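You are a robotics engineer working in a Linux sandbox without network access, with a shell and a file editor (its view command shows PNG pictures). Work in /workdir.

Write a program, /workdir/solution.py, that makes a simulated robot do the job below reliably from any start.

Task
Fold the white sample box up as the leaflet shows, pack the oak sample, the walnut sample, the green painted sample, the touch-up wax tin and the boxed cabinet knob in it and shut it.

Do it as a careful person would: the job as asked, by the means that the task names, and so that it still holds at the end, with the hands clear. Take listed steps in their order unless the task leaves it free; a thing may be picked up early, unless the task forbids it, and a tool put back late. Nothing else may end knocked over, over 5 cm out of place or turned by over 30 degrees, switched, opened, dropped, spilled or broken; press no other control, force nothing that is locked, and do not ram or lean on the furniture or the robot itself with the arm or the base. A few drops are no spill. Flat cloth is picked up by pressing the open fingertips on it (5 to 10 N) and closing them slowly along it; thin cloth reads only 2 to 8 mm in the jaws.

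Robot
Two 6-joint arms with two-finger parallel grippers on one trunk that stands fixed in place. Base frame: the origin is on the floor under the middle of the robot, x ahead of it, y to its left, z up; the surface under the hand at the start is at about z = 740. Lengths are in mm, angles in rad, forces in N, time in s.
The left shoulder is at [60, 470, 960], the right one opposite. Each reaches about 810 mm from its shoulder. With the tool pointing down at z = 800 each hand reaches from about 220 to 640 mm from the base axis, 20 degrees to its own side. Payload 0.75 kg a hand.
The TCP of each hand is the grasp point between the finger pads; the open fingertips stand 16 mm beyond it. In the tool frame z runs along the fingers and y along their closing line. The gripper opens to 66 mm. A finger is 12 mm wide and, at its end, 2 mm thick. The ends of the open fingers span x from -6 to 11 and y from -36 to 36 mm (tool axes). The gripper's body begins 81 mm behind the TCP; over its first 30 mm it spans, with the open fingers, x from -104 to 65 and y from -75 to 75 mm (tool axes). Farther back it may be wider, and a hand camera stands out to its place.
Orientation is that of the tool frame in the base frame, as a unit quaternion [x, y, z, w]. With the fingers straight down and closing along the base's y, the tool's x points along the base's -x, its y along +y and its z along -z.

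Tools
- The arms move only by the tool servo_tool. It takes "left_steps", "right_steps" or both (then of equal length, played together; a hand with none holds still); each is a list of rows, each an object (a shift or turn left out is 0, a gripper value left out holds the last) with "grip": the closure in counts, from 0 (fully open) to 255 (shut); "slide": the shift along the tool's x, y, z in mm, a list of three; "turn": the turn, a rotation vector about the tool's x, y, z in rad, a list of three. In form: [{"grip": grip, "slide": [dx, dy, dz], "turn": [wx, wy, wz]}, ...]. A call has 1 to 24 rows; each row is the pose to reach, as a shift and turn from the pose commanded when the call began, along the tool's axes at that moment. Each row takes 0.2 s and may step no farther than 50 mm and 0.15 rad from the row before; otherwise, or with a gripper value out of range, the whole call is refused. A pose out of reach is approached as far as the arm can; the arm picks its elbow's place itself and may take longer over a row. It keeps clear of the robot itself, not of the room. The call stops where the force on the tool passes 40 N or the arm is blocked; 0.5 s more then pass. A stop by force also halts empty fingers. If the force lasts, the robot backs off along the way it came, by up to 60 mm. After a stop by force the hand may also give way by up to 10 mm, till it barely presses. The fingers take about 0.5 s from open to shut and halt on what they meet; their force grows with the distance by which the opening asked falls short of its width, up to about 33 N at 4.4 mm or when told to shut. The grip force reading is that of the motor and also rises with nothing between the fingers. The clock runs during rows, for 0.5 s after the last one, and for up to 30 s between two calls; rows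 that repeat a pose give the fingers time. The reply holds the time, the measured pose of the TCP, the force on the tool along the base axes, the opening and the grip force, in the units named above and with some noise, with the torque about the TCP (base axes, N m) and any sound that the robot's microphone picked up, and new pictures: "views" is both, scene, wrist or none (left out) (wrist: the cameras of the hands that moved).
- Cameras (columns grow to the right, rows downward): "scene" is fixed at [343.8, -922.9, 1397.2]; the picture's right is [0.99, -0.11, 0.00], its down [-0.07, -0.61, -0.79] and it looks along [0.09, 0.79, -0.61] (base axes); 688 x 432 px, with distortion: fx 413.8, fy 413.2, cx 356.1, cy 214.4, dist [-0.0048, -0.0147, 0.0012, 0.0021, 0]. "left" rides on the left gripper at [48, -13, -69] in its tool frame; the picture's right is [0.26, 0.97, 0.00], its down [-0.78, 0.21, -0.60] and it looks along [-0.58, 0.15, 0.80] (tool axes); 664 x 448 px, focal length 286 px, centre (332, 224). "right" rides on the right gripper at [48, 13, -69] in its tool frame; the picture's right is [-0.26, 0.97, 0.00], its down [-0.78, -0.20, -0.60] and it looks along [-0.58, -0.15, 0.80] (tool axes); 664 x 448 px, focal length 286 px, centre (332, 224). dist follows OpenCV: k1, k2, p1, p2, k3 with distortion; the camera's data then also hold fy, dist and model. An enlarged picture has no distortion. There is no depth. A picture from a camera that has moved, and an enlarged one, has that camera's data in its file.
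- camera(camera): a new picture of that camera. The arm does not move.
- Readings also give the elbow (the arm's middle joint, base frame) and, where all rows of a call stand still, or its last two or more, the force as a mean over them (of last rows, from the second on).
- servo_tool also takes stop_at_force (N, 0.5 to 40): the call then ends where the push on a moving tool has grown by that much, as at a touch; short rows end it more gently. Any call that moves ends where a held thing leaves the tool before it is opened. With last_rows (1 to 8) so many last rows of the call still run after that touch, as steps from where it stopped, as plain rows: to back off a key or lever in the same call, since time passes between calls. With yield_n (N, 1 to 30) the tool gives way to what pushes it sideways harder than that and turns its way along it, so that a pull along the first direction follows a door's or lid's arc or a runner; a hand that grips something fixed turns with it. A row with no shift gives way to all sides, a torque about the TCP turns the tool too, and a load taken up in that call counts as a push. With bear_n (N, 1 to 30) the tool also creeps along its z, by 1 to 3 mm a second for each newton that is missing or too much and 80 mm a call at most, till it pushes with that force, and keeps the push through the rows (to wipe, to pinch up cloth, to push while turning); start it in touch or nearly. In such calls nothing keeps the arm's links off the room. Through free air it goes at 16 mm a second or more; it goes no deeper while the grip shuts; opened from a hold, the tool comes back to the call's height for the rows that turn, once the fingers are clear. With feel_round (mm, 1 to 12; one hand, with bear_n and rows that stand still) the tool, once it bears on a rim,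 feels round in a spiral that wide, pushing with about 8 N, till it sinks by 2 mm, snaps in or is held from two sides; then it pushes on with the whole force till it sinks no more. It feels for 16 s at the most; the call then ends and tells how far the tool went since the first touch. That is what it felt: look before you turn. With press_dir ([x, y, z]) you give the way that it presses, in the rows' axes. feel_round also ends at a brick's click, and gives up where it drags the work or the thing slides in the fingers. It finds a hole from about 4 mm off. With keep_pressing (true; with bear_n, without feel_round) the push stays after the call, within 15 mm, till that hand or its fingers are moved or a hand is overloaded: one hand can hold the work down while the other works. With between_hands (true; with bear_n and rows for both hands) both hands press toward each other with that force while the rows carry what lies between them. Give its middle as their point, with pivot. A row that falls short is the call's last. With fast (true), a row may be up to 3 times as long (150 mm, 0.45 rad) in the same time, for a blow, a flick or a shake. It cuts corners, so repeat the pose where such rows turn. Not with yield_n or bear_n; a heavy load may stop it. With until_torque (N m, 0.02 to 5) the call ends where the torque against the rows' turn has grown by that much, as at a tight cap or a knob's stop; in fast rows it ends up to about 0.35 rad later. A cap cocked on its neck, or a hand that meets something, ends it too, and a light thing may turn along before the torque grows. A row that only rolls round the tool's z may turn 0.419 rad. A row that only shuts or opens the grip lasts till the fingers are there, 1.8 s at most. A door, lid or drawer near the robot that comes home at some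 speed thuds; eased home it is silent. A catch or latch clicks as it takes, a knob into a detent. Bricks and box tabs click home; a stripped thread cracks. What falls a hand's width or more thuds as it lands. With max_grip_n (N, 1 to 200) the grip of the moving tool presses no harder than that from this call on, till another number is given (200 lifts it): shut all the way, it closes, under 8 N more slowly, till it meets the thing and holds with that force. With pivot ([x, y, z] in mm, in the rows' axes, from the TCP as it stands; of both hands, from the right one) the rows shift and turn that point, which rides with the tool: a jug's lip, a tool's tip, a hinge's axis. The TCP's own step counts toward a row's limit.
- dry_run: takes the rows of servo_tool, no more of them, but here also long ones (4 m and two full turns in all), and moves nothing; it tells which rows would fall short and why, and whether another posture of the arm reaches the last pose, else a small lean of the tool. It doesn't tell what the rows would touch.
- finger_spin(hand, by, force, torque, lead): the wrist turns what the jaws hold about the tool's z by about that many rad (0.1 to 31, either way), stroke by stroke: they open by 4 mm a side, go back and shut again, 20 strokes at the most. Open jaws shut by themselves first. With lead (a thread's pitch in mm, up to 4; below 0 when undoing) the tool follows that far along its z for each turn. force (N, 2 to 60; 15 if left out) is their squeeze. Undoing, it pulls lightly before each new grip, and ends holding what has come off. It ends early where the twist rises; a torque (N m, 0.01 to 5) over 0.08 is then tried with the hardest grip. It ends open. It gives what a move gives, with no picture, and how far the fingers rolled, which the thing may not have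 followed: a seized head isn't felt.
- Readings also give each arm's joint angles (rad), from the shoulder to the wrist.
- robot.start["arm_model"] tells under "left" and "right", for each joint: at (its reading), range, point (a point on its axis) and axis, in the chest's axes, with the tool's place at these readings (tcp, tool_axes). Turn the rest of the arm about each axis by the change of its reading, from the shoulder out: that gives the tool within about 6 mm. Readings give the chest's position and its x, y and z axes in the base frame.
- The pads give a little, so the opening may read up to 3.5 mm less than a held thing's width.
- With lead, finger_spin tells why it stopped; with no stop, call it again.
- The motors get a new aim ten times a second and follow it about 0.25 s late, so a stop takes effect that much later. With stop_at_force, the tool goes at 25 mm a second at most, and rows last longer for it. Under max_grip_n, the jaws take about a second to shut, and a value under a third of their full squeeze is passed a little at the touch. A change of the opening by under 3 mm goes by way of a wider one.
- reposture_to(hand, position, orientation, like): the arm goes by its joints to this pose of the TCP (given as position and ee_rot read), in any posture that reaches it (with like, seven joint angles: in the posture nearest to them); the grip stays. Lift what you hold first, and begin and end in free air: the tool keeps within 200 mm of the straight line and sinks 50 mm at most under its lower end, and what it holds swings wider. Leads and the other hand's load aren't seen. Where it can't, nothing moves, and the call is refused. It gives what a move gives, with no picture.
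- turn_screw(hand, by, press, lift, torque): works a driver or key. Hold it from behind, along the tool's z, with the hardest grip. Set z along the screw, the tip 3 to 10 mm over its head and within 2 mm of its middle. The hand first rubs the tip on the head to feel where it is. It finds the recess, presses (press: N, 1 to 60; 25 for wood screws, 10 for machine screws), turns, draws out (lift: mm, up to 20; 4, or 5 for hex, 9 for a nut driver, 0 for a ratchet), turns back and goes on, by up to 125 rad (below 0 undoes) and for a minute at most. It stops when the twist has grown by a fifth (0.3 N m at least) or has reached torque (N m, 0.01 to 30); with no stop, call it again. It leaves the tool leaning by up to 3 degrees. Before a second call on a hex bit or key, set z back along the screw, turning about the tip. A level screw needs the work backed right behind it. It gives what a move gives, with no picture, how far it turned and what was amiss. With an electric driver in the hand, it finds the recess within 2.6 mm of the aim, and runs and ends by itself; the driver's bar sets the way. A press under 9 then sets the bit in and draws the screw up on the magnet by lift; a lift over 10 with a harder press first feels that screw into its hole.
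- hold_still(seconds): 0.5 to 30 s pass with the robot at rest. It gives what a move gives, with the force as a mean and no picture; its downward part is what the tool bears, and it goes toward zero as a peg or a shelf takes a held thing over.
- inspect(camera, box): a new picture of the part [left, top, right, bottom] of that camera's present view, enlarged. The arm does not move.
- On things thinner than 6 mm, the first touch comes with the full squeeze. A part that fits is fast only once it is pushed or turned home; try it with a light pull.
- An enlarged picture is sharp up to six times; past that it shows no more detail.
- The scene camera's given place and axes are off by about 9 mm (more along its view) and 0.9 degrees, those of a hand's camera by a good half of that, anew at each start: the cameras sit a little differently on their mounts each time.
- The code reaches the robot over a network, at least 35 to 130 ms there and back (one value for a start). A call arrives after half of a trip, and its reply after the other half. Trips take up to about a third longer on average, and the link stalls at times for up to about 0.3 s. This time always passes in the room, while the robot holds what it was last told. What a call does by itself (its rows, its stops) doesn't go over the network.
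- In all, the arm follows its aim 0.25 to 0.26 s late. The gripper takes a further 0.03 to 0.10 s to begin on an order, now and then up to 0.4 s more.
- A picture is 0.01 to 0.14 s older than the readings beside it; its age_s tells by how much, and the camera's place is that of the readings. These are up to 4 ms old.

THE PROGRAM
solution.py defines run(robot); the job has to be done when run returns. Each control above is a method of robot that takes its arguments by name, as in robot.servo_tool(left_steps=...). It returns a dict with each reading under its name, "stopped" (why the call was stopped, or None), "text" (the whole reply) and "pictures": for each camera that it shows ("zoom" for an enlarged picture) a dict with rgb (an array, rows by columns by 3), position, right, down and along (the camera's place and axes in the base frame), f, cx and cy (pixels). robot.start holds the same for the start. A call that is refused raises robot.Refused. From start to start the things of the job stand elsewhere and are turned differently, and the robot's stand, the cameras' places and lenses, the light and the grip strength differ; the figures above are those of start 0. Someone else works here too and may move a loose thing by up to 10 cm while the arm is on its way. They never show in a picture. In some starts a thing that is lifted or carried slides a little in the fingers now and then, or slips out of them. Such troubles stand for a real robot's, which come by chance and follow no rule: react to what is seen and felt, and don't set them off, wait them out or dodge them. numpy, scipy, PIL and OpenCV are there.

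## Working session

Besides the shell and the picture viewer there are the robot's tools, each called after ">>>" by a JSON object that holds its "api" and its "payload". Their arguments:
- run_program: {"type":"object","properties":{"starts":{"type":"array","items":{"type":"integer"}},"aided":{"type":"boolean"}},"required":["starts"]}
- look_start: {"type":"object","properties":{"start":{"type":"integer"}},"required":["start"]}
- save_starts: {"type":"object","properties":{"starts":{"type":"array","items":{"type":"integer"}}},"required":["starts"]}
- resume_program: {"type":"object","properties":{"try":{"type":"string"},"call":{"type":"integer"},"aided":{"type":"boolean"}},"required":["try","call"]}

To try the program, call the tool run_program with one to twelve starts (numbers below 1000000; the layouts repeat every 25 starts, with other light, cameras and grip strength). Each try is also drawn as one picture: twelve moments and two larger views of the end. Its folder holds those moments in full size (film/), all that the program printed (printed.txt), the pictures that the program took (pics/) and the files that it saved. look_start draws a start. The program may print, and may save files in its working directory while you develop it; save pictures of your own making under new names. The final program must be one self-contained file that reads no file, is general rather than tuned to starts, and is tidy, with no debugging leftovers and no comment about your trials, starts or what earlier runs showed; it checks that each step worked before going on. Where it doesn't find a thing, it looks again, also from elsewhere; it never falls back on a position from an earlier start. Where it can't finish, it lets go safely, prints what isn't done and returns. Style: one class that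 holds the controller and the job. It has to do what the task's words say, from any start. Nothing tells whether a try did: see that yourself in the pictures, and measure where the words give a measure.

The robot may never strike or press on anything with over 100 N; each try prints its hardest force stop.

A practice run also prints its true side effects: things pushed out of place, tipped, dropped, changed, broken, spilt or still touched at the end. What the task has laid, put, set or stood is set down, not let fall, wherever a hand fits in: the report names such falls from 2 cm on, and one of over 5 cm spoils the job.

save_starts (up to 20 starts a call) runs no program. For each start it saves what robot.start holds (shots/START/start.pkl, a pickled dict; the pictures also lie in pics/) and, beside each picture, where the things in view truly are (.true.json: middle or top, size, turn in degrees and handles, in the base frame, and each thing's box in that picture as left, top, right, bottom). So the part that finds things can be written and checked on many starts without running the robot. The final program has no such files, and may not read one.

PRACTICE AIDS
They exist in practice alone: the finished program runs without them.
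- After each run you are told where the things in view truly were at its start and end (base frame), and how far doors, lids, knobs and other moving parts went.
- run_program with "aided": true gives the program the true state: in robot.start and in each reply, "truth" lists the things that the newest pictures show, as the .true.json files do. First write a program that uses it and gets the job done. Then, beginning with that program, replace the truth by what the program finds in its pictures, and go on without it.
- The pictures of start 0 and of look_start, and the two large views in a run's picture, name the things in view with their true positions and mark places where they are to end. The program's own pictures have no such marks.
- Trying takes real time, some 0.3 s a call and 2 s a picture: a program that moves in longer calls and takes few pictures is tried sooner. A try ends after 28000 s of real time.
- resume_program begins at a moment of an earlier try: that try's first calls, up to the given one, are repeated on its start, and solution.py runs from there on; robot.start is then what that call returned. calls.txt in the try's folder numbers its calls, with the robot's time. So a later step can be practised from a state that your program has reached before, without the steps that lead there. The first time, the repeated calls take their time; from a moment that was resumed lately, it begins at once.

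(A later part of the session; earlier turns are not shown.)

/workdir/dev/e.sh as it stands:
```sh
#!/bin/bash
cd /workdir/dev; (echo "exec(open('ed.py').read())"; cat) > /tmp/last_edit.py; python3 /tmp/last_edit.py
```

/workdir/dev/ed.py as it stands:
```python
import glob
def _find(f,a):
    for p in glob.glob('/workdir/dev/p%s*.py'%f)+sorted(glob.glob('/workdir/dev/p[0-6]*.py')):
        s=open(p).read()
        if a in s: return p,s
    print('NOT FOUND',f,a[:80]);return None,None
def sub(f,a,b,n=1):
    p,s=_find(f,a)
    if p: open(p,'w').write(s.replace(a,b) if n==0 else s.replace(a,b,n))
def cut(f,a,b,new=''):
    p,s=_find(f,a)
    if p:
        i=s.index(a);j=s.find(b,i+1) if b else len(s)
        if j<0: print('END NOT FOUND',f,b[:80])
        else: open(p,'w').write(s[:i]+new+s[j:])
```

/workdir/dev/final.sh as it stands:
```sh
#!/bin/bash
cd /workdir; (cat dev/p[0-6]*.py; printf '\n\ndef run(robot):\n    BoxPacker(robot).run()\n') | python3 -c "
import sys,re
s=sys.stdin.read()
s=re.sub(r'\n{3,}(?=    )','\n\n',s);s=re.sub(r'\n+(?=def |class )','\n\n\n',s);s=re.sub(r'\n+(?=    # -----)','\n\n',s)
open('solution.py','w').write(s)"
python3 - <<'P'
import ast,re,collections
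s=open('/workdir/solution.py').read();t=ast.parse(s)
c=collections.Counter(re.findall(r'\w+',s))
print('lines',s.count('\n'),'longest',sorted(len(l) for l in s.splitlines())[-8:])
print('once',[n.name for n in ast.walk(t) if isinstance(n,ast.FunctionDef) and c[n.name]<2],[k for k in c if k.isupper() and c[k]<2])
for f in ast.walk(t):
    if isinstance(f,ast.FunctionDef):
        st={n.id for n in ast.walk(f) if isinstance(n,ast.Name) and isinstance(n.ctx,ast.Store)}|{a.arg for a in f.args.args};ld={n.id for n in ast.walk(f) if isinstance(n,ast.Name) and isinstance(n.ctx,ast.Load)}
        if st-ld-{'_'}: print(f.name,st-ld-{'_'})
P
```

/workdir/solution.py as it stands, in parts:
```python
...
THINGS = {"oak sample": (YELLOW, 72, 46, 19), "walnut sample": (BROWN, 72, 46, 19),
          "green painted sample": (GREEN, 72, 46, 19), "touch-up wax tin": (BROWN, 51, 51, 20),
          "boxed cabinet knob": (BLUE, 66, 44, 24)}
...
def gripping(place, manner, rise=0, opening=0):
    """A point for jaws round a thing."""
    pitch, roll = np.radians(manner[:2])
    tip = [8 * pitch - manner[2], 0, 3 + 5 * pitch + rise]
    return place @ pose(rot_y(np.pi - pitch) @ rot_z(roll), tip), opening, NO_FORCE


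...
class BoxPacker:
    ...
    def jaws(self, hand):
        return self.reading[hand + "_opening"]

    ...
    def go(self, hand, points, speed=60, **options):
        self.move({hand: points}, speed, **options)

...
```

```bash
cd /workdir; cut -c1-220 runs/107_start73/notes.txt
```

```text
t675   v47 LOST box 454 -80 3.3 err 58.4 -41.2 3.1 ag 3/143
t675   v47 watch box 398 -38 0.0 err 2.3 0.6 -0.2 ag 104/138
t675   v47 watch waln 637 -281 err [ 4.8  3.7 19.1]
t690   v48 find_ oak  453 -353 err [2.4 2.  0.8]
t703   v50 held oak  iou 0.84 43525 jaws 45.2 tilt 0 dz 7 h 63
t703 margin 6.935869870213969
t719   v51 watch box 398 -38 0.1 err 2.2 0.6 -0.2 ag 126/139
t719   v51 watch oak  583 -445 err [ 7.7  1.9 -0. ]
t719 {'name': 'oak sample', 'centre': [575.0, -447.0, 749.0], 'size': [72.0, 46.0, 19.0], 'yaw': -104.0, 'tilt': 0, 'foot_top_z': [740.0, 759.0]}
t724   v52 find_ waln 634 -282 err [ 2.   3.3 -0.8]
t734   v54 held waln iou 0.99 46043 jaws 44.9 tilt 0 dz 8 h 58
t734 margin 6.645396603671292
t748   v55 watch box 398 -38 0.0 err 2.3 0.8 -0.3 ag 127/139
t748   v55 watch waln 659 -285 err [1.7 3.1 4.4]
t748 {'name': 'walnut sample', 'centre': [657.0, -288.0, 749.0], 'size': [72.0, 46.0, 19.0], 'yaw': -21.0, 'tilt': 0, 'foot_top_z': [740.0, 759.0]}
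t753   v56 find_ gree 725 -416 err [ 2.7  3.  -0.7]
t764   v58 held gree iou 0.98 35579 jaws 44.9 tilt 1 dz 2 h 59
t764 margin -6.192944090790365
t769 STOP a move ended early: stopped in row 19 (right hand): the force on the tool passed its limit at 40 N (the readings are from after the stop); the commanded pose is now the measured one [(array([-72.2, 387. , 288.4
t769 a move ended early: stopped in row 19 (right hand): the force on the tool passed its limit at 40 N (the readings are from after the stop); the commanded pose is now the measured one
t777   v59 watch box 399 -38 0.1 err 3.9 0.4 -0.2 ag 127/140
t777   v59 watch oak  586 -450 err [12.6 -2.5  1.2]; gree 682 -460 err [13.  -3.4 13.8]
t777 {'name': 'green painted sample', 'centre': [669.0, -457.0, 749.0], 'size': [72.0, 46.0, 19.0], 'yaw': 10.0, 'tilt': 0, 'foot_top_z': [740.0, 759.0]}
t782   v60 find_ touc 508 467 err [1.  3.7 0. ]; boxe 566 463 err [1.9 4.2 0.6]
t795   v62 held boxe iou 0.98 31561 jaws 43.2 tilt 1 dz 4 h 64
t795 margin 0.21808877305293206
t813   v63 watch box 398 -38 0.1 err 2.4 0.6 -0.2 ag 126/138
t813   v63 watch oak  583 -449 err [10.1 -1.4  1.7]; gree 679 -459 err [10.1 -1.7 11.2]
t813 {'name': 'boxed cabinet knob', 'centre': [634.0, 425.0, 752.0], 'size': [66.0, 44.0, 24.0], 'yaw': 33.0, 'tilt': 0, 'foot_top_z': [740.0, 764.0]}
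t813 > packing the things #30
t813 >> packing the touch-up wax tin #30
t818   v64 find_ touc 509 467 err [2.3 3.7 0. ]; boxe 637 429 err [ 3.   4.2 -3.5]
t820   carry touc (0, 0, 0) [509.3 466.7] [351.7   8.2]
t823   v65 carry touc 508 467 err [1.  3.7 0. ]
t829   v67 held touc iou 0.00 0 jaws 49.6 tilt 180 dz 8 h 89
t842   v68 find_ gree 678 -455 err [ 8.6  2.1 35.6]
t846   v69 find_ touc 355 5 err [3.7 1.3 0. ]
t846 >> packing the boxed cabinet knob #30
t850   v70 find_ boxe 635 430 err [ 1.5  4.5 -1.7]
t850   carry boxe (10, 0, 0) [635.5 429.5] [423.7   4.3]
t853   v71 carry boxe 635 429 err [0.9 3.9 0.3]
t860   v73 held boxe iou 0.84 34663 jaws 42.9 tilt 1 dz 4 h 86
t875   v74 find_ gree 676 -456 err [ 7.3  1.5 10.3]; boxe 427 4 err [ 5.4  1.6 -0.4]
t875 >> packing the oak sample #30
t878   v75 find_ oak  577 -445 err [ 4.   2.7 -0.1]
t882   carry oak  (0, 0, 0) [ 577.  -445.3] [455.8 -63.7]
t885   v76 carry oak  576 -445 err [ 3.   2.9 -1. ]
t891   v78 held oak  iou 0.96 50191 jaws 44.9 tilt 0 dz 10 h 86
t903   v79 find_ oak  456 -64 err [ 2.9  2.7 -0.8]
t903 >> packing the green painted sample #30
t907   v80 find_ gree 672 -454 err [ 2.8  3.  -0.3]
t907   carry gree (10, 0, 0) [ 671.8 -454. ] [397.8 -63.7]
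t910   v81 carry gree 672 -454 err [ 2.8  3.  -0.2]
t916   v83 held gree iou 0.98 48976 jaws 44.9 tilt 0 dz 7 h 87
t930   v84 find_ gree 401 -61 err [ 6.3  6.4 -1.2]
t930 >> packing the walnut sample #30
t933   v85 find_ waln 661 -284 err [3.8 3.5 3.8]
t933   carry waln (20, 0, 0) [ 660.8 -284.5] [339.8 -63.8]
t936   v86 carry waln 660 -286 err [3.3 2.1 0.8]
t945   v88 held waln iou 0.99 43475 jaws 44.9 tilt 0 dz 2 h 92
t962   v89 find_ waln 340 -62 err [ 3.9  4.6 -1.6]
t965   v90 watch box 395 -37 -0.1 err 0.6 1.0 -0.3 ag 114/138
t965   v90 watch gree 408 -57 err [ 8.1  9.6 -2.6]
t965   v91 pack waln 340 -60 err [ 4.4  7.2 -3.7]; gree 408 -57 err [ 8.1  9.6 -2.6]
t968   v92 find_ oak  462 -63 err [ 4.1  3.3 -0.8]
t974   v93 find_ 
t977   v94 find_ touc 355 5 err [4.7 1.3 0. ]
t977 > shutting the lid #31
t983   v95 confi box 399 -40 0.7 err 4.1 -1.3 0.5 ag 14/17
t1064   v96 shut? box 395 -37 -0.8 err 1.8 2.8 -0.1 LBE94/90 BW88/88 LID93/94 FLAP88/86
t1066 END #37 box 395 -37 -0.8 err 1.8 2.8 -0.1 LFE90/90 LBE94/90 FW90/90 WT83/82 IW97/97 BW88/88 LID93/94 LW94/95 FLAP88/86 {'oak ': [64.0, -29.0, 12.0], 'waln': [-58.0, -28.0, 12.0], 'gree': [5.0, -30.0, 12.0], 'touc':
```

```bash
cd /workdir/dev; ./e.sh <<'E'
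sub('6','''        width, height = THINGS[name][2:]
        self.go(hand, [gripping(start, manner, 28''','''        width = THINGS[name][2]
        self.go(hand, [gripping(start, manner, 28''')
sub('6','''        if abs(self.jaws(hand) - width) > 7 and abs(self.jaws(hand) - height) > 3.5:''','''        if abs(self.jaws(hand) - width) > 7:''')
sub('6','''        """Grips a thing that lies flat or on its side and lifts it; tells whether it stays as it was gripped."""''','''        """Grips a thing and lifts it; tells whether it still sits in the jaws as it was gripped."""''')
E
./final.sh; mkdir -p ../dev_old/b108; cp p*.py ../dev_old/b108/; cp ../solution.py ../dev_old/final_b.py; diff ../dev_old/final_a.py ../solution.py
```

```text
lines 1808 longest [126, 126, 127, 127, 127, 129, 130, 130]
once ['__init__'] ['N', 'INTER_LINEAR', 'MORPH_CLOSE', 'RETR_EXTERNAL', 'CHAIN_APPROX_SIMPLE', 'DIST_L2', 'BORDER_CONSTANT']
43c43
< # The things to pack: colour, length, width and height.
---
> # The things to pack (colour, length, width and height), and how well an outline must fit one to be sure of it.
46a47
> GOOD_FIT = 0.76
886c887
<         (kind, *_, height), eye = THINGS[name], self.camera_at(view.hand, view.q)[:3, 3]
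---
>         (kind, length, width, height), eye = THINGS[name], self.camera_at(view.hand, view.q)[:3, 3]
909c910,926
<         return sightings
---
>         return sightings + (self.sight_base(name, view) if length == width else [])
> 
>     def sight_base(self, name, view):
>         """The same for a tin that lies upside down, and shows as a grey disc with an edge all round."""
>         (*_, width, height), places = THINGS[name], cv2.resize(GROUND, None, fx=3, fy=3)
>         pixels = self.project(view, places + height * UP)
>         warm, red, light = sample(self.colours(view, 0.8) - self.table_colour[view.hand], pixels).transpose(2, 0, 1)
>         grey = (np.abs(warm + 0.4) < 0.18) & (np.abs(red) < 0.06) & sample(view.clear, pixels)
>         # Directions are complex numbers at four times their angle, so that a square's edges cancel out on the ring.
>         slopes = np.array([cv2.Sobel(image, -1, 1, 0) + 1j * cv2.Sobel(image, -1, 0, 1) for image in (4 * warm, light)])
>         edges = (np.sum(slopes ** 2, axis=0) / (np.sum(np.abs(slopes) ** 2, axis=0) + 0.001)) ** 2
>         offsets = np.add.outer(1j * np.arange(-21, 22), np.arange(-21, 22)) * CELL / 3
>         ring = np.maximum(0, 1.5 - np.abs(np.abs(offsets) - 0.48 * width)) * np.exp(4j * np.angle(offsets))
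>         score = cv2.filter2D(edges.real, -1, ring.real) + cv2.filter2D(edges.imag, -1, ring.imag)
>         score *= cv2.erode(grey, np.uint8(np.abs(offsets) < 0.35 * width)) / np.abs(ring).sum()
>         place = places.reshape(-1, 3)[score.argmax()]
>         return [(score.max(), pose(np.eye(3), place))] if score.max() > 0.66 and self.on_table(place) > 0 else []
928,929c945,947
<     def note_things(self, views, names=THINGS, least=0.76):
<         """Notes the things that these views show well, and gives their names."""
---
>     def note_things(self, views, names=THINGS, least=GOOD_FIT):
>         """Notes the things that these views show well, and gives their names.
>         A poor fit does not count where another thing of that colour lies."""
932c950,952
<             sightings = [sighting for view in views for sighting in self.sight_thing(name, view)]
---
>             rivals = [self.things[other] for other in self.things.keys() - {name} if THINGS[other][0] == THINGS[name][0]]
>             sightings = [(quality, place) for view in views for quality, place in self.sight_thing(name, view)
>                          if quality > GOOD_FIT or all(gap(place, rival)[0] > 25 for rival in rivals)]
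```

>>> {"api": "run_program", "payload": {"starts": [75,76,77,78,81,82,83,84,87,88]}}

```text
start 75: the program ran to its end; ended at 905 s after 416 calls; force stops 0; side effects: none; picture: runs/108_start75/film.png
truly, at the start (base frame, mm): white sample box middle [401.0, -156.0, 741.0], turned -12.0 degrees; oak sample middle [684.0, -341.0, 749.0], turned -151.0 degrees; white sample box inside top [401.0, -154.0, 743.0], turned -12.0 degrees; walnut sample middle [493.0, -543.0, 749.0], turned 98.0 degrees; green painted sample middle [526.0, -393.0, 749.0], turned 59.0 degrees; touch-up wax tin middle [610.0, 271.0, 750.0], turned 142.0 degrees; boxed cabinet knob middle [528.0, 390.0, 752.0], turned -104.0 degrees; white sample box left lid wing middle [325.0, 103.0, 741.0], turned to 0.0 degrees (shut 90.0, open 0.0); white sample box left back ear middle [290.0, -12.0, 741.0], turned to 0.0 degrees (shut 90.0, open 0.0); white sample box lid middle [450.0, 72.0, 741.0], turned to 0.0 degrees (shut 90.0, open 0.0); white sample box back wall middle [426.0, -39.0, 741.0], turned to -0.0 degrees (shut 90.0, open 0.0); white sample box lid flap middle [473.0, 179.0, 741.0], turned to 0.0 degrees (shut 90.0, open 0.0); white sample box front wall middle [376.0, -272.0, 741.0], turned to -0.0 degrees (shut 90.0, open 0.0); white sample box wall top middle [369.0, -303.0, 741.0], turned to -0.0 degrees (shut 90.0, open 0.0); white sample box inner wall middle [363.0, -332.0, 741.0], turned to -0.0 degrees (shut 90.0, open 0.0); white sample box left front ear middle [240.0, -241.0, 741.0], turned to -0.0 degrees (shut 90.0, open 0.0)
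truly, at the end (base frame, mm): white sample box middle [386.0, -39.0, 741.0], turned 0.0 degrees; white sample box wall top middle [385.0, -128.0, 797.0], turned to 82.0 degrees (shut 90.0, open 0.0); white sample box front wall middle [385.0, -131.0, 769.0], turned to 89.5 degrees (shut 90.0, open 0.0); white sample box inner wall middle [385.0, -124.0, 770.0], turned to 97.2 degrees (shut 90.0, open 0.0); white sample box left back ear middle [304.0, 50.0, 769.0], turned to 89.5 degrees (shut 90.0, open 0.0); white sample box lid middle [386.0, -32.0, 794.0], turned to 93.9 degrees (shut 90.0, open 0.0); white sample box back wall middle [386.0, 54.0, 769.0], turned to 87.9 degrees (shut 90.0, open 0.0); white sample box left side middle [274.0, -38.0, 769.0], turned to 89.5 degrees (shut 90.0, open 0.0); white sample box left lid wing middle [281.0, -34.0, 772.0], turned to 95.4 degrees (shut 90.0, open 0.0); white sample box right side middle [497.0, -40.0, 769.0], turned to 91.1 degrees (shut 90.0, open 0.0)
truly, parts that move: white sample box left lid wing turns from 90 (shut) to 0 (open) degrees: 0 at the start, 0 to 163.6 on the way, 95.4 at the end; white sample box left back ear turns from 90 (shut) to 0 (open) degrees: 0 at the start, -69.7 to 166.5 on the way, 89.5 at the end; white sample box lid turns from 90 (shut) to 0 (open) degrees: 0 at the start, -1.1 to 93.9 on the way, 93.9 at the end; white sample box back wall turns from 90 (shut) to 0 (open) degrees: -0 at the start, -0.1 to 87.9 on the way, 87.9 at the end; white sample box lid flap turns from 90 (shut) to 0 (open) degrees: 0 at the start, 0 to 105.9 on the way, 86 at the end; white sample box front wall turns from 90 (shut) to 0 (open) degrees: -0 at the start, -0.2 to 90.5 on the way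, 89.5 at the end; white sample box wall top turns from 90 (shut) to 0 (open) degrees: -0 at the start, -0.2 to 98 on the way, 82 at the end; white sample box inner wall turns from 90 (shut) to 0 (open) degrees: -0 at the start, -0 to 109.5 on the way, 97.2 at the end
The box is folded up, packed and shut.

start 76: the program ran to its end; ended at 917 s after 415 calls; force stops 0; side effects: none; picture: runs/108_start76/film.png
truly, at the start (base frame, mm): white sample box middle [321.0, -22.0, 741.0], turned -19.0 degrees; oak sample middle [395.0, -427.0, 749.0], turned 74.0 degrees; white sample box inside top [322.0, -20.0, 743.0], turned -19.0 degrees; walnut sample middle [327.0, -330.0, 749.0], turned -22.0 degrees; green painted sample middle [509.0, -410.0, 749.0], turned -31.0 degrees; touch-up wax tin middle [320.0, 424.0, 750.0], turned 60.0 degrees; boxed cabinet knob middle [430.0, 522.0, 752.0], turned 178.0 degrees; white sample box back wall middle [360.0, 91.0, 741.0], turned to -0.0 degrees (shut 90.0, open 0.0); white sample box lid middle [398.0, 198.0, 741.0], turned to 0.0 degrees (shut 90.0, open 0.0); white sample box left back ear middle [229.0, 135.0, 741.0], turned to 0.0 degrees (shut 90.0, open 0.0); white sample box left lid wing middle [278.0, 244.0, 741.0], turned to 0.0 degrees (shut 90.0, open 0.0); white sample box right front ear middle [414.0, -179.0, 741.0], turned to -0.0 degrees (shut 90.0, open 0.0); white sample box inner wall middle [262.0, -192.0, 741.0], turned to -0.0 degrees (shut 90.0, open 0.0); white sample box wall top middle [272.0, -164.0, 741.0], turned to -0.0 degrees (shut 90.0, open 0.0); white sample box front wall middle [282.0, -135.0, 741.0], turned to -0.0 degrees (shut 90.0, open 0.0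); white sample box left side middle [190.0, 24.0, 741.0], turned to 0.0 degrees (shut 90.0, open 0.0)
truly, at the end (base frame, mm): white sample box middle [393.0, -43.0, 741.0], turned -1.0 degrees; white sample box wall top middle [391.0, -131.0, 797.0], turned to 82.8 degrees (shut 90.0, open 0.0); white sample box front wall middle [391.0, -134.0, 769.0], turned to 89.5 degrees (shut 90.0, open 0.0); white sample box inner wall middle [391.0, -127.0, 770.0], turned to 96.4 degrees (shut 90.0, open 0.0); white sample box lid middle [393.0, -36.0, 793.0], turned to 94.3 degrees (shut 90.0, open 0.0); white sample box left back ear middle [312.0, 47.0, 769.0], turned to 90.3 degrees (shut 90.0, open 0.0); white sample box back wall middle [395.0, 50.0, 769.0], turned to 87.9 degrees (shut 90.0, open 0.0); white sample box left side middle [281.0, -41.0, 769.0], turned to 89.6 degrees (shut 90.0, open 0.0); white sample box left lid wing middle [289.0, -36.0, 772.0], turned to 98.5 degrees (shut 90.0, open 0.0); white sample box right side middle [505.0, -45.0, 769.0], turned to 89.9 degrees (shut 90.0, open 0.0)
truly, parts that move: white sample box back wall turns from 90 (shut) to 0 (open) degrees: -0 at the start, -0.2 to 87.9 on the way, 87.9 at the end; white sample box lid turns from 90 (shut) to 0 (open) degrees: 0 at the start, -1 to 94.3 on the way, 94.3 at the end; white sample box left back ear turns from 90 (shut) to 0 (open) degrees: 0 at the start, -72.5 to 169.5 on the way, 90.3 at the end; white sample box left lid wing turns from 90 (shut) to 0 (open) degrees: 0 at the start, 0 to 169.1 on the way, 98.5 at the end; white sample box right front ear turns from 90 (shut) to 0 (open) degrees: -0 at the start, -77.4 to 163.2 on the way, 89.6 at the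 end; white sample box inner wall turns from 90 (shut) to 0 (open) degrees: -0 at the start, -0 to 109.6 on the way, 96.4 at the end; white sample box wall top turns from 90 (shut) to 0 (open) degrees: -0 at the start, -0.1 to 98.1 on the way, 82.8 at the end; white sample box front wall turns from 90 (shut) to 0 (open) degrees: -0 at the start, -0.2 to 90.5 on the way, 89.5 at the end
The box is folded up, packed and shut.

start 77: the program ran to its end; ended at 967 s after 428 calls; force stops 0; side effects: none; picture: runs/108_start77/film.png
truly, at the start (base frame, mm): white sample box middle [396.0, -93.0, 741.0], turned 27.0 degrees; oak sample middle [635.0, -477.0, 749.0], turned 81.0 degrees; white sample box inside top [395.0, -91.0, 743.0], turned 27.0 degrees; walnut sample middle [442.0, -387.0, 749.0], turned -109.0 degrees; green painted sample middle [712.0, -221.0, 749.0], turned 176.0 degrees; touch-up wax tin middle [340.0, 414.0, 750.0], turned 82.0 degrees; boxed cabinet knob middle [613.0, 436.0, 752.0], turned -123.0 degrees; white sample box lid middle [291.0, 116.0, 741.0], turned to -0.0 degrees (shut 90.0, open 0.0); white sample box back wall middle [342.0, 14.0, 741.0], turned to -0.0 degrees (shut 90.0, open 0.0); white sample box right lid wing middle [404.0, 177.0, 741.0], turned to 0.0 degrees (shut 90.0, open 0.0); white sample box right back ear middle [467.0, 75.0, 741.0], turned to 0.0 degrees (shut 90.0, open 0.0); white sample box lid flap middle [241.0, 213.0, 741.0], turned to 0.0 degrees (shut 90.0, open 0.0); white sample box left front ear middle [325.0, -260.0, 741.0], turned to -0.0 degrees (shut 90.0, open 0.0); white sample box left lid wing middle [174.0, 61.0, 741.0], turned to 0.0 degrees (shut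 90.0, open 0.0); white sample box wall top middle [463.0, -227.0, 741.0], turned to -0.0 degrees (shut 90.0, open 0.0); white sample box front wall middle [450.0, -199.0, 741.0], turned to -0.0 degrees (shut 90.0, open 0.0)
truly, at the end (base frame, mm): white sample box middle [406.0, -35.0, 741.0], turned 0.0 degrees; white sample box wall top middle [405.0, -124.0, 797.0], turned to 81.7 degrees (shut 90.0, open 0.0); white sample box left front ear middle [323.0, -123.0, 769.0], turned to 89.6 degrees (shut 90.0, open 0.0); white sample box front wall middle [405.0, -127.0, 769.0], turned to 89.5 degrees (shut 90.0, open 0.0); white sample box inner wall middle [405.0, -120.0, 770.0], turned to 97.5 degrees (shut 90.0, open 0.0); white sample box left back ear middle [324.0, 53.0, 769.0], turned to 89.8 degrees (shut 90.0, open 0.0); white sample box back wall middle [406.0, 57.0, 769.0], turned to 87.8 degrees (shut 90.0, open 0.0); white sample box lid middle [406.0, -28.0, 794.0], turned to 93.8 degrees (shut 90.0, open 0.0); white sample box left side middle [294.0, -35.0, 769.0], turned to 89.5 degrees (shut 90.0, open 0.0); white sample box left lid wing middle [301.0, -30.0, 772.0], turned to 95.9 degrees (shut 90.0, open 0.0)
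truly, parts that move: white sample box lid turns from 90 (shut) to 0 (open) degrees: -0 at the start, -1.1 to 93.8 on the way, 93.8 at the end; white sample box back wall turns from 90 (shut) to 0 (open) degrees: -0 at the start, -0.1 to 87.8 on the way, 87.8 at the end; white sample box right lid wing turns from 90 (shut) to 0 (open) degrees: 0 at the start, 0 to 172 on the way, 101 at the end; white sample box right back ear turns from 90 (shut) to 0 (open) degrees: 0 at the start, -78.1 to 165.4 on the way, 89.5 at the end; white sample box lid flap turns from 90 (shut) to 0 (open) degrees: 0 at the start, 0 to 110.2 on the way, 86.1 at the end; white sample box left front ear turns from 90 (shut) to 0 (open) degrees: -0 at the start, -67.7 to 167.5 on the way, 89.6 at the end; white sample box left lid wing turns from 90 (shut) to 0 (open) degrees: 0 at the start, 0 to 164.7 on the way, 95.9 at the end; white sample box wall top turns from 90 (shut) to 0 (open) degrees: -0 at the start, -0 to 98.2 on the way, 81.7 at the end
The box is folded up, packed and shut.

start 78: the program ran to its end; ended at 944 s after 418 calls; force stops 0; side effects: none; picture: runs/108_start78/film.png
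truly, at the start (base frame, mm): white sample box middle [399.0, -110.0, 741.0], turned -8.0 degrees; oak sample middle [265.0, -481.0, 749.0], turned -108.0 degrees; white sample box inside top [399.0, -108.0, 743.0], turned -8.0 degrees; walnut sample middle [431.0, -398.0, 749.0], turned -100.0 degrees; green painted sample middle [634.0, -410.0, 749.0], turned -95.0 degrees; touch-up wax tin middle [568.0, 402.0, 750.0], turned -11.0 degrees; boxed cabinet knob middle [481.0, 325.0, 752.0], turned 111.0 degrees; white sample box wall top middle [379.0, -259.0, 741.0], turned to -0.0 degrees (shut 90.0, open 0.0); white sample box inner wall middle [375.0, -289.0, 741.0], turned to -0.0 degrees (shut 90.0, open 0.0); white sample box front wall middle [383.0, -228.0, 741.0], turned to -0.0 degrees (shut 90.0, open 0.0); white sample box left front ear middle [246.0, -208.0, 741.0], turned to -0.0 degrees (shut 90.0, open 0.0); white sample box right front ear middle [521.0, -245.0, 741.0], turned to -0.0 degrees (shut 90.0, open 0.0); white sample box left back ear middle [277.0, 25.0, 741.0], turned to 0.0 degrees (shut 90.0, open 0.0); white sample box left side middle [261.0, -91.0, 741.0], turned to 0.0 degrees (shut 90.0, open 0.0); white sample box left lid wing middle [303.0, 142.0, 741.0], turned to 0.0 degrees (shut 90.0, open 0.0); white sample box right side middle [537.0, -128.0, 741.0], turned to 0.0 degrees (shut 90.0, open 0.0)
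truly, at the end (base frame, mm): white sample box middle [406.0, -27.0, 741.0], turned -1.0 degrees; white sample box wall top middle [404.0, -115.0, 797.0], turned to 81.8 degrees (shut 90.0, open 0.0); white sample box left front ear middle [321.0, -113.0, 769.0], turned to 89.6 degrees (shut 90.0, open 0.0); white sample box front wall middle [404.0, -119.0, 769.0], turned to 89.5 degrees (shut 90.0, open 0.0); white sample box inner wall middle [404.0, -112.0, 770.0], turned to 97.4 degrees (shut 90.0, open 0.0); white sample box left back ear middle [326.0, 64.0, 769.0], turned to 89.8 degrees (shut 90.0, open 0.0); white sample box back wall middle [408.0, 66.0, 769.0], turned to 87.8 degrees (shut 90.0, open 0.0); white sample box lid middle [406.0, -20.0, 794.0], turned to 93.9 degrees (shut 90.0, open 0.0); white sample box left side middle [294.0, -24.0, 769.0], turned to 89.6 degrees (shut 90.0, open 0.0); white sample box left lid wing middle [301.0, -20.0, 772.0], turned to 95.3 degrees (shut 90.0, open 0.0)
truly, parts that move: white sample box wall top turns from 90 (shut) to 0 (open) degrees: -0 at the start, -0.1 to 97.8 on the way, 81.8 at the end; white sample box inner wall turns from 90 (shut) to 0 (open) degrees: -0 at the start, -0 to 109.7 on the way, 97.4 at the end; white sample box front wall turns from 90 (shut) to 0 (open) degrees: -0 at the start, -0.2 to 90.5 on the way, 89.5 at the end; white sample box left front ear turns from 90 (shut) to 0 (open) degrees: -0 at the start, -69.8 to 167.1 on the way, 89.6 at the end; white sample box right front ear turns from 90 (shut) to 0 (open) degrees: -0 at the start, -78.2 to 165.7 on the way, 89.6 at the end; white sample box left back ear turns from 90 (shut) to 0 (open) degrees: 0 at the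 start, -69.8 to 170.2 on the way, 89.8 at the end; white sample box left side turns from 90 (shut) to 0 (open) degrees: 0 at the start, 0 to 158.4 on the way, 89.6 at the end; white sample box left lid wing turns from 90 (shut) to 0 (open) degrees: 0 at the start, 0 to 164.2 on the way, 95.3 at the end
The box is folded up, packed and shut.

start 81: the program ran to its end; ended at 972 s after 415 calls; force stops 0; side effects: none; picture: runs/108_start81/film.png
truly, at the start (base frame, mm): white sample box middle [349.0, -25.0, 741.0], turned 5.0 degrees; oak sample middle [557.0, -333.0, 749.0], turned 174.0 degrees; white sample box inside top [349.0, -23.0, 743.0], turned 5.0 degrees; walnut sample middle [365.0, -435.0, 749.0], turned -66.0 degrees; green painted sample middle [448.0, -309.0, 749.0], turned 4.0 degrees; touch-up wax tin middle [400.0, 491.0, 750.0], turned 14.0 degrees; boxed cabinet knob middle [678.0, 232.0, 752.0], turned -8.0 degrees; white sample box back wall middle [339.0, 94.0, 741.0], turned to -0.0 degrees (shut 90.0, open 0.0); white sample box lid middle [329.0, 207.0, 741.0], turned to 0.0 degrees (shut 90.0, open 0.0); white sample box right back ear middle [478.0, 104.0, 741.0], turned to 0.0 degrees (shut 90.0, open 0.0); white sample box right lid wing middle [457.0, 222.0, 741.0], turned to 0.0 degrees (shut 90.0, open 0.0); white sample box inner wall middle [365.0, -205.0, 741.0], turned to -0.0 degrees (shut 90.0, open 0.0); white sample box wall top middle [362.0, -175.0, 741.0], turned to -0.0 degrees (shut 90.0, open 0.0); white sample box front wall middle [360.0, -144.0, 741.0], turned to -0.0 degrees (shut 90.0, open 0.0); white sample box left front ear middle [221.0, -154.0, 741.0], turned to -0.0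 degrees (shut 90.0, open 0.0); white sample box right side middle [488.0, -13.0, 741.0], turned to 0.0 degrees (shut 90.0, open 0.0)
truly, at the end (base frame, mm): white sample box middle [385.0, -35.0, 741.0], turned -1.0 degrees; white sample box wall top middle [384.0, -124.0, 797.0], turned to 82.7 degrees (shut 90.0, open 0.0); white sample box left front ear middle [302.0, -123.0, 769.0], turned to 89.6 degrees (shut 90.0, open 0.0); white sample box front wall middle [384.0, -127.0, 769.0], turned to 89.5 degrees (shut 90.0, open 0.0); white sample box inner wall middle [384.0, -120.0, 770.0], turned to 96.5 degrees (shut 90.0, open 0.0); white sample box lid flap middle [384.0, -115.0, 767.0], turned to 85.6 degrees (shut 90.0, open 0.0); white sample box left back ear middle [304.0, 54.0, 769.0], turned to 89.7 degrees (shut 90.0, open 0.0); white sample box back wall middle [386.0, 57.0, 769.0], turned to 87.9 degrees (shut 90.0, open 0.0); white sample box lid middle [385.0, -28.0, 793.0], turned to 94.3 degrees (shut 90.0, open 0.0); white sample box left side middle [273.0, -34.0, 769.0], turned to 89.6 degrees (shut 90.0, open 0.0); white sample box left lid wing middle [280.0, -30.0, 772.0], turned to 95.5 degrees (shut 90.0, open 0.0); white sample box right side middle [496.0, -37.0, 769.0], turned to 90.5 degrees (shut 90.0, open 0.0)
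truly, parts that move: white sample box back wall turns from 90 (shut) to 0 (open) degrees: -0 at the start, -0.1 to 87.9 on the way, 87.9 at the end; white sample box lid turns from 90 (shut) to 0 (open) degrees: 0 at the start, -1.3 to 94.3 on the way, 94.3 at the end; white sample box right back ear turns from 90 (shut) to 0 (open) degrees: 0 at the start, -78.6 to 164.6 on the way, 89.5 at the end; white sample box right lid wing turns from 90 (shut) to 0 (open) degrees: 0 at the start, 0 to 172 on the way, 101 at the end; white sample box inner wall turns from 90 (shut) to 0 (open) degrees: -0 at the start, -0 to 110.1 on the way, 96.5 at the end; white sample box wall top turns from 90 (shut) to 0 (open) degrees: -0 at the start, -0.2 to 98.3 on the way, 82.7 at the end; white sample box front wall turns from 90 (shut) to 0 (open) degrees: -0 at the start, -0.2 to 90.5 on the way, 89.5 at the end; white sample box left front ear turns from 90 (shut) to 0 (open) degrees: -0 at the start, -57.3 to 164.3 on the way, 89.6 at the end
The box is folded up, packed and shut.

start 82: the program ran to its end; ended at 947 s after 434 calls; force stops 0; side effects: none; picture: runs/108_start82/film.png
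truly, at the start (base frame, mm): white sample box middle [411.0, -36.0, 741.0], turned 6.0 degrees; oak sample middle [626.0, -246.0, 749.0], turned 85.0 degrees; white sample box inside top [411.0, -34.0, 743.0], turned 6.0 degrees; walnut sample middle [461.0, -310.0, 749.0], turned -142.0 degrees; green painted sample middle [613.0, -403.0, 749.0], turned 69.0 degrees; touch-up wax tin middle [579.0, 375.0, 750.0], turned 116.0 degrees; boxed cabinet knob middle [716.0, 480.0, 752.0], turned 126.0 degrees; white sample box back wall middle [398.0, 83.0, 741.0], turned to -0.0 degrees (shut 90.0, open 0.0); white sample box left front ear middle [286.0, -168.0, 741.0], turned to -0.0 degrees (shut 90.0, open 0.0); white sample box left lid wing middle [258.0, 186.0, 741.0], turned to 0.0 degrees (shut 90.0, open 0.0); white sample box lid middle [386.0, 196.0, 741.0], turned to 0.0 degrees (shut 90.0, open 0.0); white sample box left back ear middle [260.0, 66.0, 741.0], turned to 0.0 degrees (shut 90.0, open 0.0); white sample box front wall middle [424.0, -154.0, 741.0], turned to -0.0 degrees (shut 90.0, open 0.0); white sample box left side middle [273.0, -51.0, 741.0], turned to 0.0 degrees (shut 90.0, open 0.0); white sample box wall top middle [427.0, -185.0, 741.0], turned to -0.0 degrees (shut 90.0, open 0.0); white sample box inner wall middle [431.0, -215.0, 741.0], turned to -0.0 degrees (shut 90.0, open 0.0)
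truly, at the end (base frame, mm): white sample box middle [385.0, -44.0, 741.0], turned 0.0 degrees; white sample box wall top middle [384.0, -132.0, 797.0], turned to 83.2 degrees (shut 90.0, open 0.0); white sample box front wall middle [384.0, -136.0, 769.0], turned to 89.5 degrees (shut 90.0, open 0.0); white sample box inner wall middle [384.0, -128.0, 770.0], turned to 96.0 degrees (shut 90.0, open 0.0); white sample box lid flap middle [384.0, -124.0, 769.0], turned to 86.3 degrees (shut 90.0, open 0.0); white sample box lid middle [385.0, -37.0, 794.0], turned to 93.6 degrees (shut 90.0, open 0.0); white sample box left back ear middle [303.0, 45.0, 769.0], turned to 89.7 degrees (shut 90.0, open 0.0); white sample box back wall middle [385.0, 49.0, 769.0], turned to 87.8 degrees (shut 90.0, open 0.0); white sample box left lid wing middle [280.0, -39.0, 773.0], turned to 96.6 degrees (shut 90.0, open 0.0); white sample box left side middle [273.0, -43.0, 769.0], turned to 89.5 degrees (shut 90.0, open 0.0); white sample box right side middle [497.0, -44.0, 769.0], turned to 89.5 degrees (shut 90.0, open 0.0)
truly, parts that move: white sample box back wall turns from 90 (shut) to 0 (open) degrees: -0 at the start, -0.1 to 87.8 on the way, 87.8 at the end; white sample box left front ear turns from 90 (shut) to 0 (open) degrees: -0 at the start, -64.6 to 167 on the way, 89.6 at the end; white sample box left lid wing turns from 90 (shut) to 0 (open) degrees: 0 at the start, 0 to 166.2 on the way, 96.6 at the end; white sample box lid turns from 90 (shut) to 0 (open) degrees: 0 at the start, -1.2 to 93.6 on the way, 93.6 at the end; white sample box left back ear turns from 90 (shut) to 0 (open) degrees: 0 at the start, -66.9 to 165.8 on the way, 89.7 at the end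; white sample box front wall turns from 90 (shut) to 0 (open) degrees: -0 at the start, -0.2 to 90.5 on the way, 89.5 at the end; white sample box left side turns from 90 (shut) to 0 (open) degrees: 0 at the start, 0 to 157.5 on the way, 89.5 at the end; white sample box wall top turns from 90 (shut) to 0 (open) degrees: -0 at the start, -0.1 to 98.1 on the way, 83.2 at the end
The box is folded up, packed and shut.

start 83: the program ran to its end; ended at 918 s after 407 calls; force stops 0; side effects: none; picture: runs/108_start83/film.png
truly, at the start (base frame, mm): white sample box middle [461.0, -46.0, 741.0], turned 16.0 degrees; oak sample middle [557.0, -353.0, 749.0], turned 71.0 degrees; white sample box inside top [461.0, -45.0, 743.0], turned 16.0 degrees; walnut sample middle [354.0, -435.0, 749.0], turned 83.0 degrees; green painted sample middle [765.0, -301.0, 749.0], turned 165.0 degrees; touch-up wax tin middle [619.0, 287.0, 750.0], turned -1.0 degrees; boxed cabinet knob middle [519.0, 372.0, 752.0], turned 14.0 degrees; white sample box left front ear middle [360.0, -198.0, 741.0], turned to -0.0 degrees (shut 90.0, open 0.0); white sample box left side middle [327.0, -85.0, 741.0], turned to 0.0 degrees (shut 90.0, open 0.0); white sample box front wall middle [494.0, -161.0, 741.0], turned to -0.0 degrees (shut 90.0, open 0.0); white sample box wall top middle [503.0, -191.0, 741.0], turned to -0.0 degrees (shut 90.0, open 0.0); white sample box inner wall middle [511.0, -220.0, 741.0], turned to -0.0 degrees (shut 90.0, open 0.0); white sample box left back ear middle [295.0, 28.0, 741.0], turned to 0.0 degrees (shut 90.0, open 0.0); white sample box left lid wing middle [272.0, 145.0, 741.0], turned to 0.0 degrees (shut 90.0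, open 0.0); white sample box back wall middle [428.0, 68.0, 741.0], turned to -0.0 degrees (shut 90.0, open 0.0); white sample box right front ear middle [627.0, -121.0, 741.0], turned to -0.0 degrees (shut 90.0, open 0.0)
truly, at the end (base frame, mm): white sample box middle [383.0, -40.0, 741.0], turned -2.0 degrees; white sample box wall top middle [381.0, -129.0, 797.0], turned to 82.6 degrees (shut 90.0, open 0.0); white sample box front wall middle [380.0, -132.0, 769.0], turned to 89.5 degrees (shut 90.0, open 0.0); white sample box inner wall middle [381.0, -125.0, 770.0], turned to 96.5 degrees (shut 90.0, open 0.0); white sample box lid flap middle [381.0, -121.0, 767.0], turned to 85.5 degrees (shut 90.0, open 0.0); white sample box lid middle [383.0, -33.0, 793.0], turned to 94.3 degrees (shut 90.0, open 0.0); white sample box left back ear middle [304.0, 50.0, 769.0], turned to 89.7 degrees (shut 90.0, open 0.0); white sample box back wall middle [386.0, 52.0, 769.0], turned to 87.9 degrees (shut 90.0, open 0.0); white sample box left side middle [272.0, -37.0, 769.0], turned to 90.0 degrees (shut 90.0, open 0.0); white sample box left lid wing middle [279.0, -33.0, 772.0], turned to 96.3 degrees (shut 90.0, open 0.0); white sample box right side middle [495.0, -44.0, 769.0], turned to 90.1 degrees (shut 90.0, open 0.0)
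truly, parts that move: white sample box left front ear turns from 90 (shut) to 0 (open) degrees: -0 at the start, -66 to 167.4 on the way, 89.6 at the end; white sample box left side turns from 90 (shut) to 0 (open) degrees: 0 at the start, 0 to 157.2 on the way, 90 at the end; white sample box front wall turns from 90 (shut) to 0 (open) degrees: -0 at the start, -0.2 to 90.5 on the way, 89.5 at the end; white sample box wall top turns from 90 (shut) to 0 (open) degrees: -0 at the start, -0.3 to 98.2 on the way, 82.6 at the end; white sample box inner wall turns from 90 (shut) to 0 (open) degrees: -0 at the start, -0 to 109.9 on the way, 96.5 at the end; white sample box left back ear turns from 90 (shut) to 0 (open) degrees: 0 at the start, -65.9 to 171.9 on the way, 89.7 at the end; white sample box left lid wing turns from 90 (shut) to 0 (open) degrees: 0 at the start, 0 to 165.4 on the way, 96.3 at the end; white sample box back wall turns from 90 (shut) to 0 (open) degrees: -0 at the start, -0.1 to 87.9 on the way, 87.9 at the end
The box is folded up, packed and shut.

start 84: the program ran to its end; ended at 952 s after 431 calls; force stops 0; side effects: none; picture: runs/108_start84/film.png
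truly, at the start (base frame, mm): white sample box middle [413.0, -24.0, 741.0], turned 24.0 degrees; oak sample middle [279.0, -311.0, 749.0], turned -161.0 degrees; white sample box inside top [413.0, -22.0, 743.0], turned 24.0 degrees; walnut sample middle [502.0, -434.0, 749.0], turned -147.0 degrees; green painted sample middle [675.0, -216.0, 749.0], turned 91.0 degrees; touch-up wax tin middle [601.0, 448.0, 750.0], turned 141.0 degrees; boxed cabinet knob middle [495.0, 368.0, 752.0], turned -128.0 degrees; white sample box left front ear middle [334.0, -188.0, 741.0], turned to -0.0 degrees (shut 90.0, open 0.0); white sample box left side middle [286.0, -80.0, 741.0], turned to 0.0 degrees (shut 90.0, open 0.0); white sample box front wall middle [461.0, -133.0, 741.0], turned to -0.0 degrees (shut 90.0, open 0.0); white sample box back wall middle [365.0, 85.0, 741.0], turned to -0.0 degrees (shut 90.0, open 0.0); white sample box wall top middle [474.0, -161.0, 741.0], turned to -0.0 degrees (shut 90.0, open 0.0); white sample box lid middle [319.0, 189.0, 741.0], turned to 0.0 degrees (shut 90.0, open 0.0); white sample box inner wall middle [486.0, -189.0, 741.0], turned to -0.0 degrees (shut 90.0, open 0.0); white sample box left back ear middle [239.0, 28.0, 741.0], turned to 0.0 degrees (shut 90.0, open 0.0); white sample box left lid wing middle [200.0, 141.0, 741.0], turned to 0.0 degrees (shut 90.0, open 0.0)
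truly, at the end (base frame, mm): white sample box middle [383.0, -41.0, 741.0], turned 0.0 degrees; white sample box wall top middle [383.0, -129.0, 797.0], turned to 82.8 degrees (shut 90.0, open 0.0); white sample box left front ear middle [301.0, -129.0, 769.0], turned to 89.6 degrees (shut 90.0, open 0.0); white sample box front wall middle [383.0, -132.0, 769.0], turned to 89.5 degrees (shut 90.0, open 0.0); white sample box inner wall middle [383.0, -125.0, 770.0], turned to 96.4 degrees (shut 90.0, open 0.0); white sample box lid flap middle [383.0, -121.0, 769.0], turned to 86.1 degrees (shut 90.0, open 0.0); white sample box lid middle [383.0, -34.0, 794.0], turned to 93.7 degrees (shut 90.0, open 0.0); white sample box left back ear middle [300.0, 47.0, 769.0], turned to 89.8 degrees (shut 90.0, open 0.0); white sample box back wall middle [383.0, 52.0, 769.0], turned to 87.8 degrees (shut 90.0, open 0.0); white sample box left side middle [271.0, -41.0, 769.0], turned to 89.5 degrees (shut 90.0, open 0.0); white sample box left lid wing middle [278.0, -37.0, 773.0], turned to 96.0 degrees (shut 90.0, open 0.0); white sample box right side middle [494.0, -40.0, 769.0], turned to 90.5 degrees (shut 90.0, open 0.0)
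truly, parts that move: white sample box left front ear turns from 90 (shut) to 0 (open) degrees: -0 at the start, -68.1 to 166.9 on the way, 89.6 at the end; white sample box left side turns from 90 (shut) to 0 (open) degrees: 0 at the start, 0 to 157.9 on the way, 89.5 at the end; white sample box front wall turns from 90 (shut) to 0 (open) degrees: -0 at the start, -0.2 to 90.5 on the way, 89.5 at the end; white sample box back wall turns from 90 (shut) to 0 (open) degrees: -0 at the start, -0.1 to 87.8 on the way, 87.8 at the end; white sample box wall top turns from 90 (shut) to 0 (open) degrees: -0 at the start, -0.2 to 98 on the way, 82.8 at the end; white sample box lid turns from 90 (shut) to 0 (open) degrees: 0 at the start, -1.2 to 93.7 on the way, 93.7 at the end; white sample box inner wall turns from 90 (shut) to 0 (open) degrees: -0 at the start, -0 to 109.6 on the way, 96.4 at the end; white sample box left back ear turns from 90 (shut) to 0 (open) degrees: 0 at the start, -68.1 to 169 on the way, 89.8 at the end
The box is folded up, packed and shut.

start 87: the program ran to its end; ended at 895 s after 413 calls; force stops 0; side effects: none; picture: runs/108_start87/film.png
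truly, at the start (base frame, mm): white sample box middle [425.0, -78.0, 741.0], turned 0.0 degrees; oak sample middle [351.0, -407.0, 749.0], turned -47.0 degrees; white sample box inside top [425.0, -76.0, 743.0], turned 0.0 degrees; walnut sample middle [488.0, -432.0, 749.0], turned -68.0 degrees; green painted sample middle [614.0, -408.0, 749.0], turned 1.0 degrees; touch-up wax tin middle [694.0, 240.0, 750.0], turned 12.0 degrees; boxed cabinet knob middle [566.0, 328.0, 752.0], turned -91.0 degrees; white sample box inner wall middle [423.0, -258.0, 741.0], turned to -0.0 degrees (shut 90.0, open 0.0); white sample box wall top middle [424.0, -228.0, 741.0], turned to -0.0 degrees (shut 90.0, open 0.0); white sample box front wall middle [424.0, -197.0, 741.0], turned to -0.0 degrees (shut 90.0, open 0.0); white sample box left back ear middle [286.0, 41.0, 741.0], turned to 0.0 degrees (shut 90.0, open 0.0); white sample box left lid wing middle [297.0, 160.0, 741.0], turned to 0.0 degrees (shut 90.0, open 0.0); white sample box left front ear middle [285.0, -194.0, 741.0], turned to -0.0 degrees (shut 90.0, open 0.0); white sample box right front ear middle [563.0, -196.0, 741.0], turned to -0.0 degrees (shut 90.0, open 0.0); white sample box left side middle [285.0, -77.0, 741.0], turned to 0.0 degrees (shut 90.0, open 0.0); white sample box back wall middle [425.0, 42.0, 741.0], turned to -0.0 degrees (shut 90.0, open 0.0)
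truly, at the end (base frame, mm): white sample box middle [381.0, -44.0, 741.0], turned 0.0 degrees; white sample box wall top middle [381.0, -133.0, 797.0], turned to 82.6 degrees (shut 90.0, open 0.0); white sample box front wall middle [381.0, -136.0, 769.0], turned to 89.5 degrees (shut 90.0, open 0.0); white sample box inner wall middle [381.0, -129.0, 770.0], turned to 96.5 degrees (shut 90.0, open 0.0); white sample box lid flap middle [381.0, -124.0, 768.0], turned to 86.0 degrees (shut 90.0, open 0.0); white sample box lid middle [381.0, -37.0, 794.0], turned to 93.9 degrees (shut 90.0, open 0.0); white sample box left side middle [270.0, -44.0, 769.0], turned to 91.3 degrees (shut 90.0, open 0.0); white sample box left back ear middle [300.0, 44.0, 768.0], turned to 90.0 degrees (shut 90.0, open 0.0); white sample box left lid wing middle [276.0, -40.0, 772.0], turned to 94.7 degrees (shut 90.0, open 0.0); white sample box back wall middle [381.0, 48.0, 769.0], turned to 87.8 degrees (shut 90.0, open 0.0); white sample box right side middle [493.0, -44.0, 769.0], turned to 89.9 degrees (shut 90.0, open 0.0)
truly, parts that move: white sample box inner wall turns from 90 (shut) to 0 (open) degrees: -0 at the start, -0 to 110 on the way, 96.5 at the end; white sample box wall top turns from 90 (shut) to 0 (open) degrees: -0 at the start, -0.1 to 98.3 on the way, 82.6 at the end; white sample box front wall turns from 90 (shut) to 0 (open) degrees: -0 at the start, -0.2 to 90.6 on the way, 89.5 at the end; white sample box left back ear turns from 90 (shut) to 0 (open) degrees: 0 at the start, -67.9 to 169.8 on the way, 90 at the end; white sample box left lid wing turns from 90 (shut) to 0 (open) degrees: 0 at the start, 0 to 163.1 on the way, 94.7 at the end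; white sample box left front ear turns from 90 (shut) to 0 (open) degrees: -0 at the start, -68 to 167.6 on the way, 89.6 at the end; white sample box right front ear turns from 90 (shut) to 0 (open) degrees: -0 at the start, -77.9 to 163.5 on the way, 89.6 at the end; white sample box left side turns from 90 (shut) to 0 (open) degrees: 0 at the start, 0 to 157.9 on the way, 91.3 at the end
The box is folded up, packed and shut.

start 88: the program ran to its end; ended at 1029 s after 479 calls; force stops 0; side effects: none; picture: runs/108_start88/film.png
truly, at the start (base frame, mm): white sample box middle [402.0, -26.0, 741.0], turned 0.0 degrees; oak sample middle [318.0, -321.0, 749.0], turned 34.0 degrees; white sample box inside top [402.0, -24.0, 743.0], turned 0.0 degrees; walnut sample middle [674.0, -273.0, 749.0], turned -25.0 degrees; green painted sample middle [477.0, -297.0, 749.0], turned 20.0 degrees; touch-up wax tin middle [464.0, 543.0, 750.0], turned -27.0 degrees; boxed cabinet knob middle [399.0, 433.0, 752.0], turned 70.0 degrees; white sample box left back ear middle [263.0, 92.0, 741.0], turned to 0.0 degrees (shut 90.0, open 0.0); white sample box back wall middle [402.0, 94.0, 741.0], turned to -0.0 degrees (shut 90.0, open 0.0); white sample box left lid wing middle [274.0, 211.0, 741.0], turned to 0.0 degrees (shut 90.0, open 0.0); white sample box lid middle [402.0, 208.0, 741.0], turned to 0.0 degrees (shut 90.0, open 0.0); white sample box left front ear middle [263.0, -143.0, 741.0], turned to -0.0 degrees (shut 90.0, open 0.0); white sample box left side middle [263.0, -26.0, 741.0], turned to 0.0 degrees (shut 90.0, open 0.0); white sample box front wall middle [402.0, -145.0, 741.0], turned to -0.0 degrees (shut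 90.0, open 0.0); white sample box wall top middle [402.0, -176.0, 741.0], turned to -0.0 degrees (shut 90.0, open 0.0); white sample box inner wall middle [402.0, -206.0, 741.0], turned to -0.0 degrees (shut 90.0, open 0.0)
truly, at the end (base frame, mm): white sample box middle [381.0, -35.0, 741.0], turned -1.0 degrees; white sample box wall top middle [379.0, -123.0, 797.0], turned to 83.1 degrees (shut 90.0, open 0.0); white sample box left front ear middle [296.0, -121.0, 769.0], turned to 89.6 degrees (shut 90.0, open 0.0); white sample box front wall middle [379.0, -127.0, 769.0], turned to 89.5 degrees (shut 90.0, open 0.0); white sample box inner wall middle [379.0, -119.0, 770.0], turned to 96.1 degrees (shut 90.0, open 0.0); white sample box lid flap middle [379.0, -115.0, 768.0], turned to 85.9 degrees (shut 90.0, open 0.0); white sample box left back ear middle [300.0, 55.0, 769.0], turned to 89.5 degrees (shut 90.0, open 0.0); white sample box back wall middle [383.0, 58.0, 769.0], turned to 87.8 degrees (shut 90.0, open 0.0); white sample box lid middle [381.0, -28.0, 794.0], turned to 93.9 degrees (shut 90.0, open 0.0); white sample box left side middle [269.0, -32.0, 769.0], turned to 89.5 degrees (shut 90.0, open 0.0); white sample box left lid wing middle [276.0, -28.0, 772.0], turned to 96.3 degrees (shut 90.0, open 0.0); white sample box right side middle [492.0, -37.0, 769.0], turned to 90.1 degrees (shut 90.0, open 0.0)
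truly, parts that move: white sample box left back ear turns from 90 (shut) to 0 (open) degrees: 0 at the start, -54.6 to 165.3 on the way, 89.5 at the end; white sample box back wall turns from 90 (shut) to 0 (open) degrees: -0 at the start, -0.1 to 87.8 on the way, 87.8 at the end; white sample box left lid wing turns from 90 (shut) to 0 (open) degrees: 0 at the start, 0 to 165.7 on the way, 96.3 at the end; white sample box lid turns from 90 (shut) to 0 (open) degrees: 0 at the start, -0.8 to 93.9 on the way, 93.9 at the end; white sample box left front ear turns from 90 (shut) to 0 (open) degrees: -0 at the start, -54.7 to 164.8 on the way, 89.6 at the end; white sample box left side turns from 90 (shut) to 0 (open) degrees: 0 at the start, 0 to 153.9 on the way, 89.5 at the end; white sample box front wall turns from 90 (shut) to 0 (open) degrees: -0 at the start, -0.2 to 90.5 on the way, 89.5 at the end; white sample box wall top turns from 90 (shut) to 0 (open) degrees: -0 at the start, -0.2 to 97.9 on the way, 83.1 at the end
The box is folded up, packed and shut.
```

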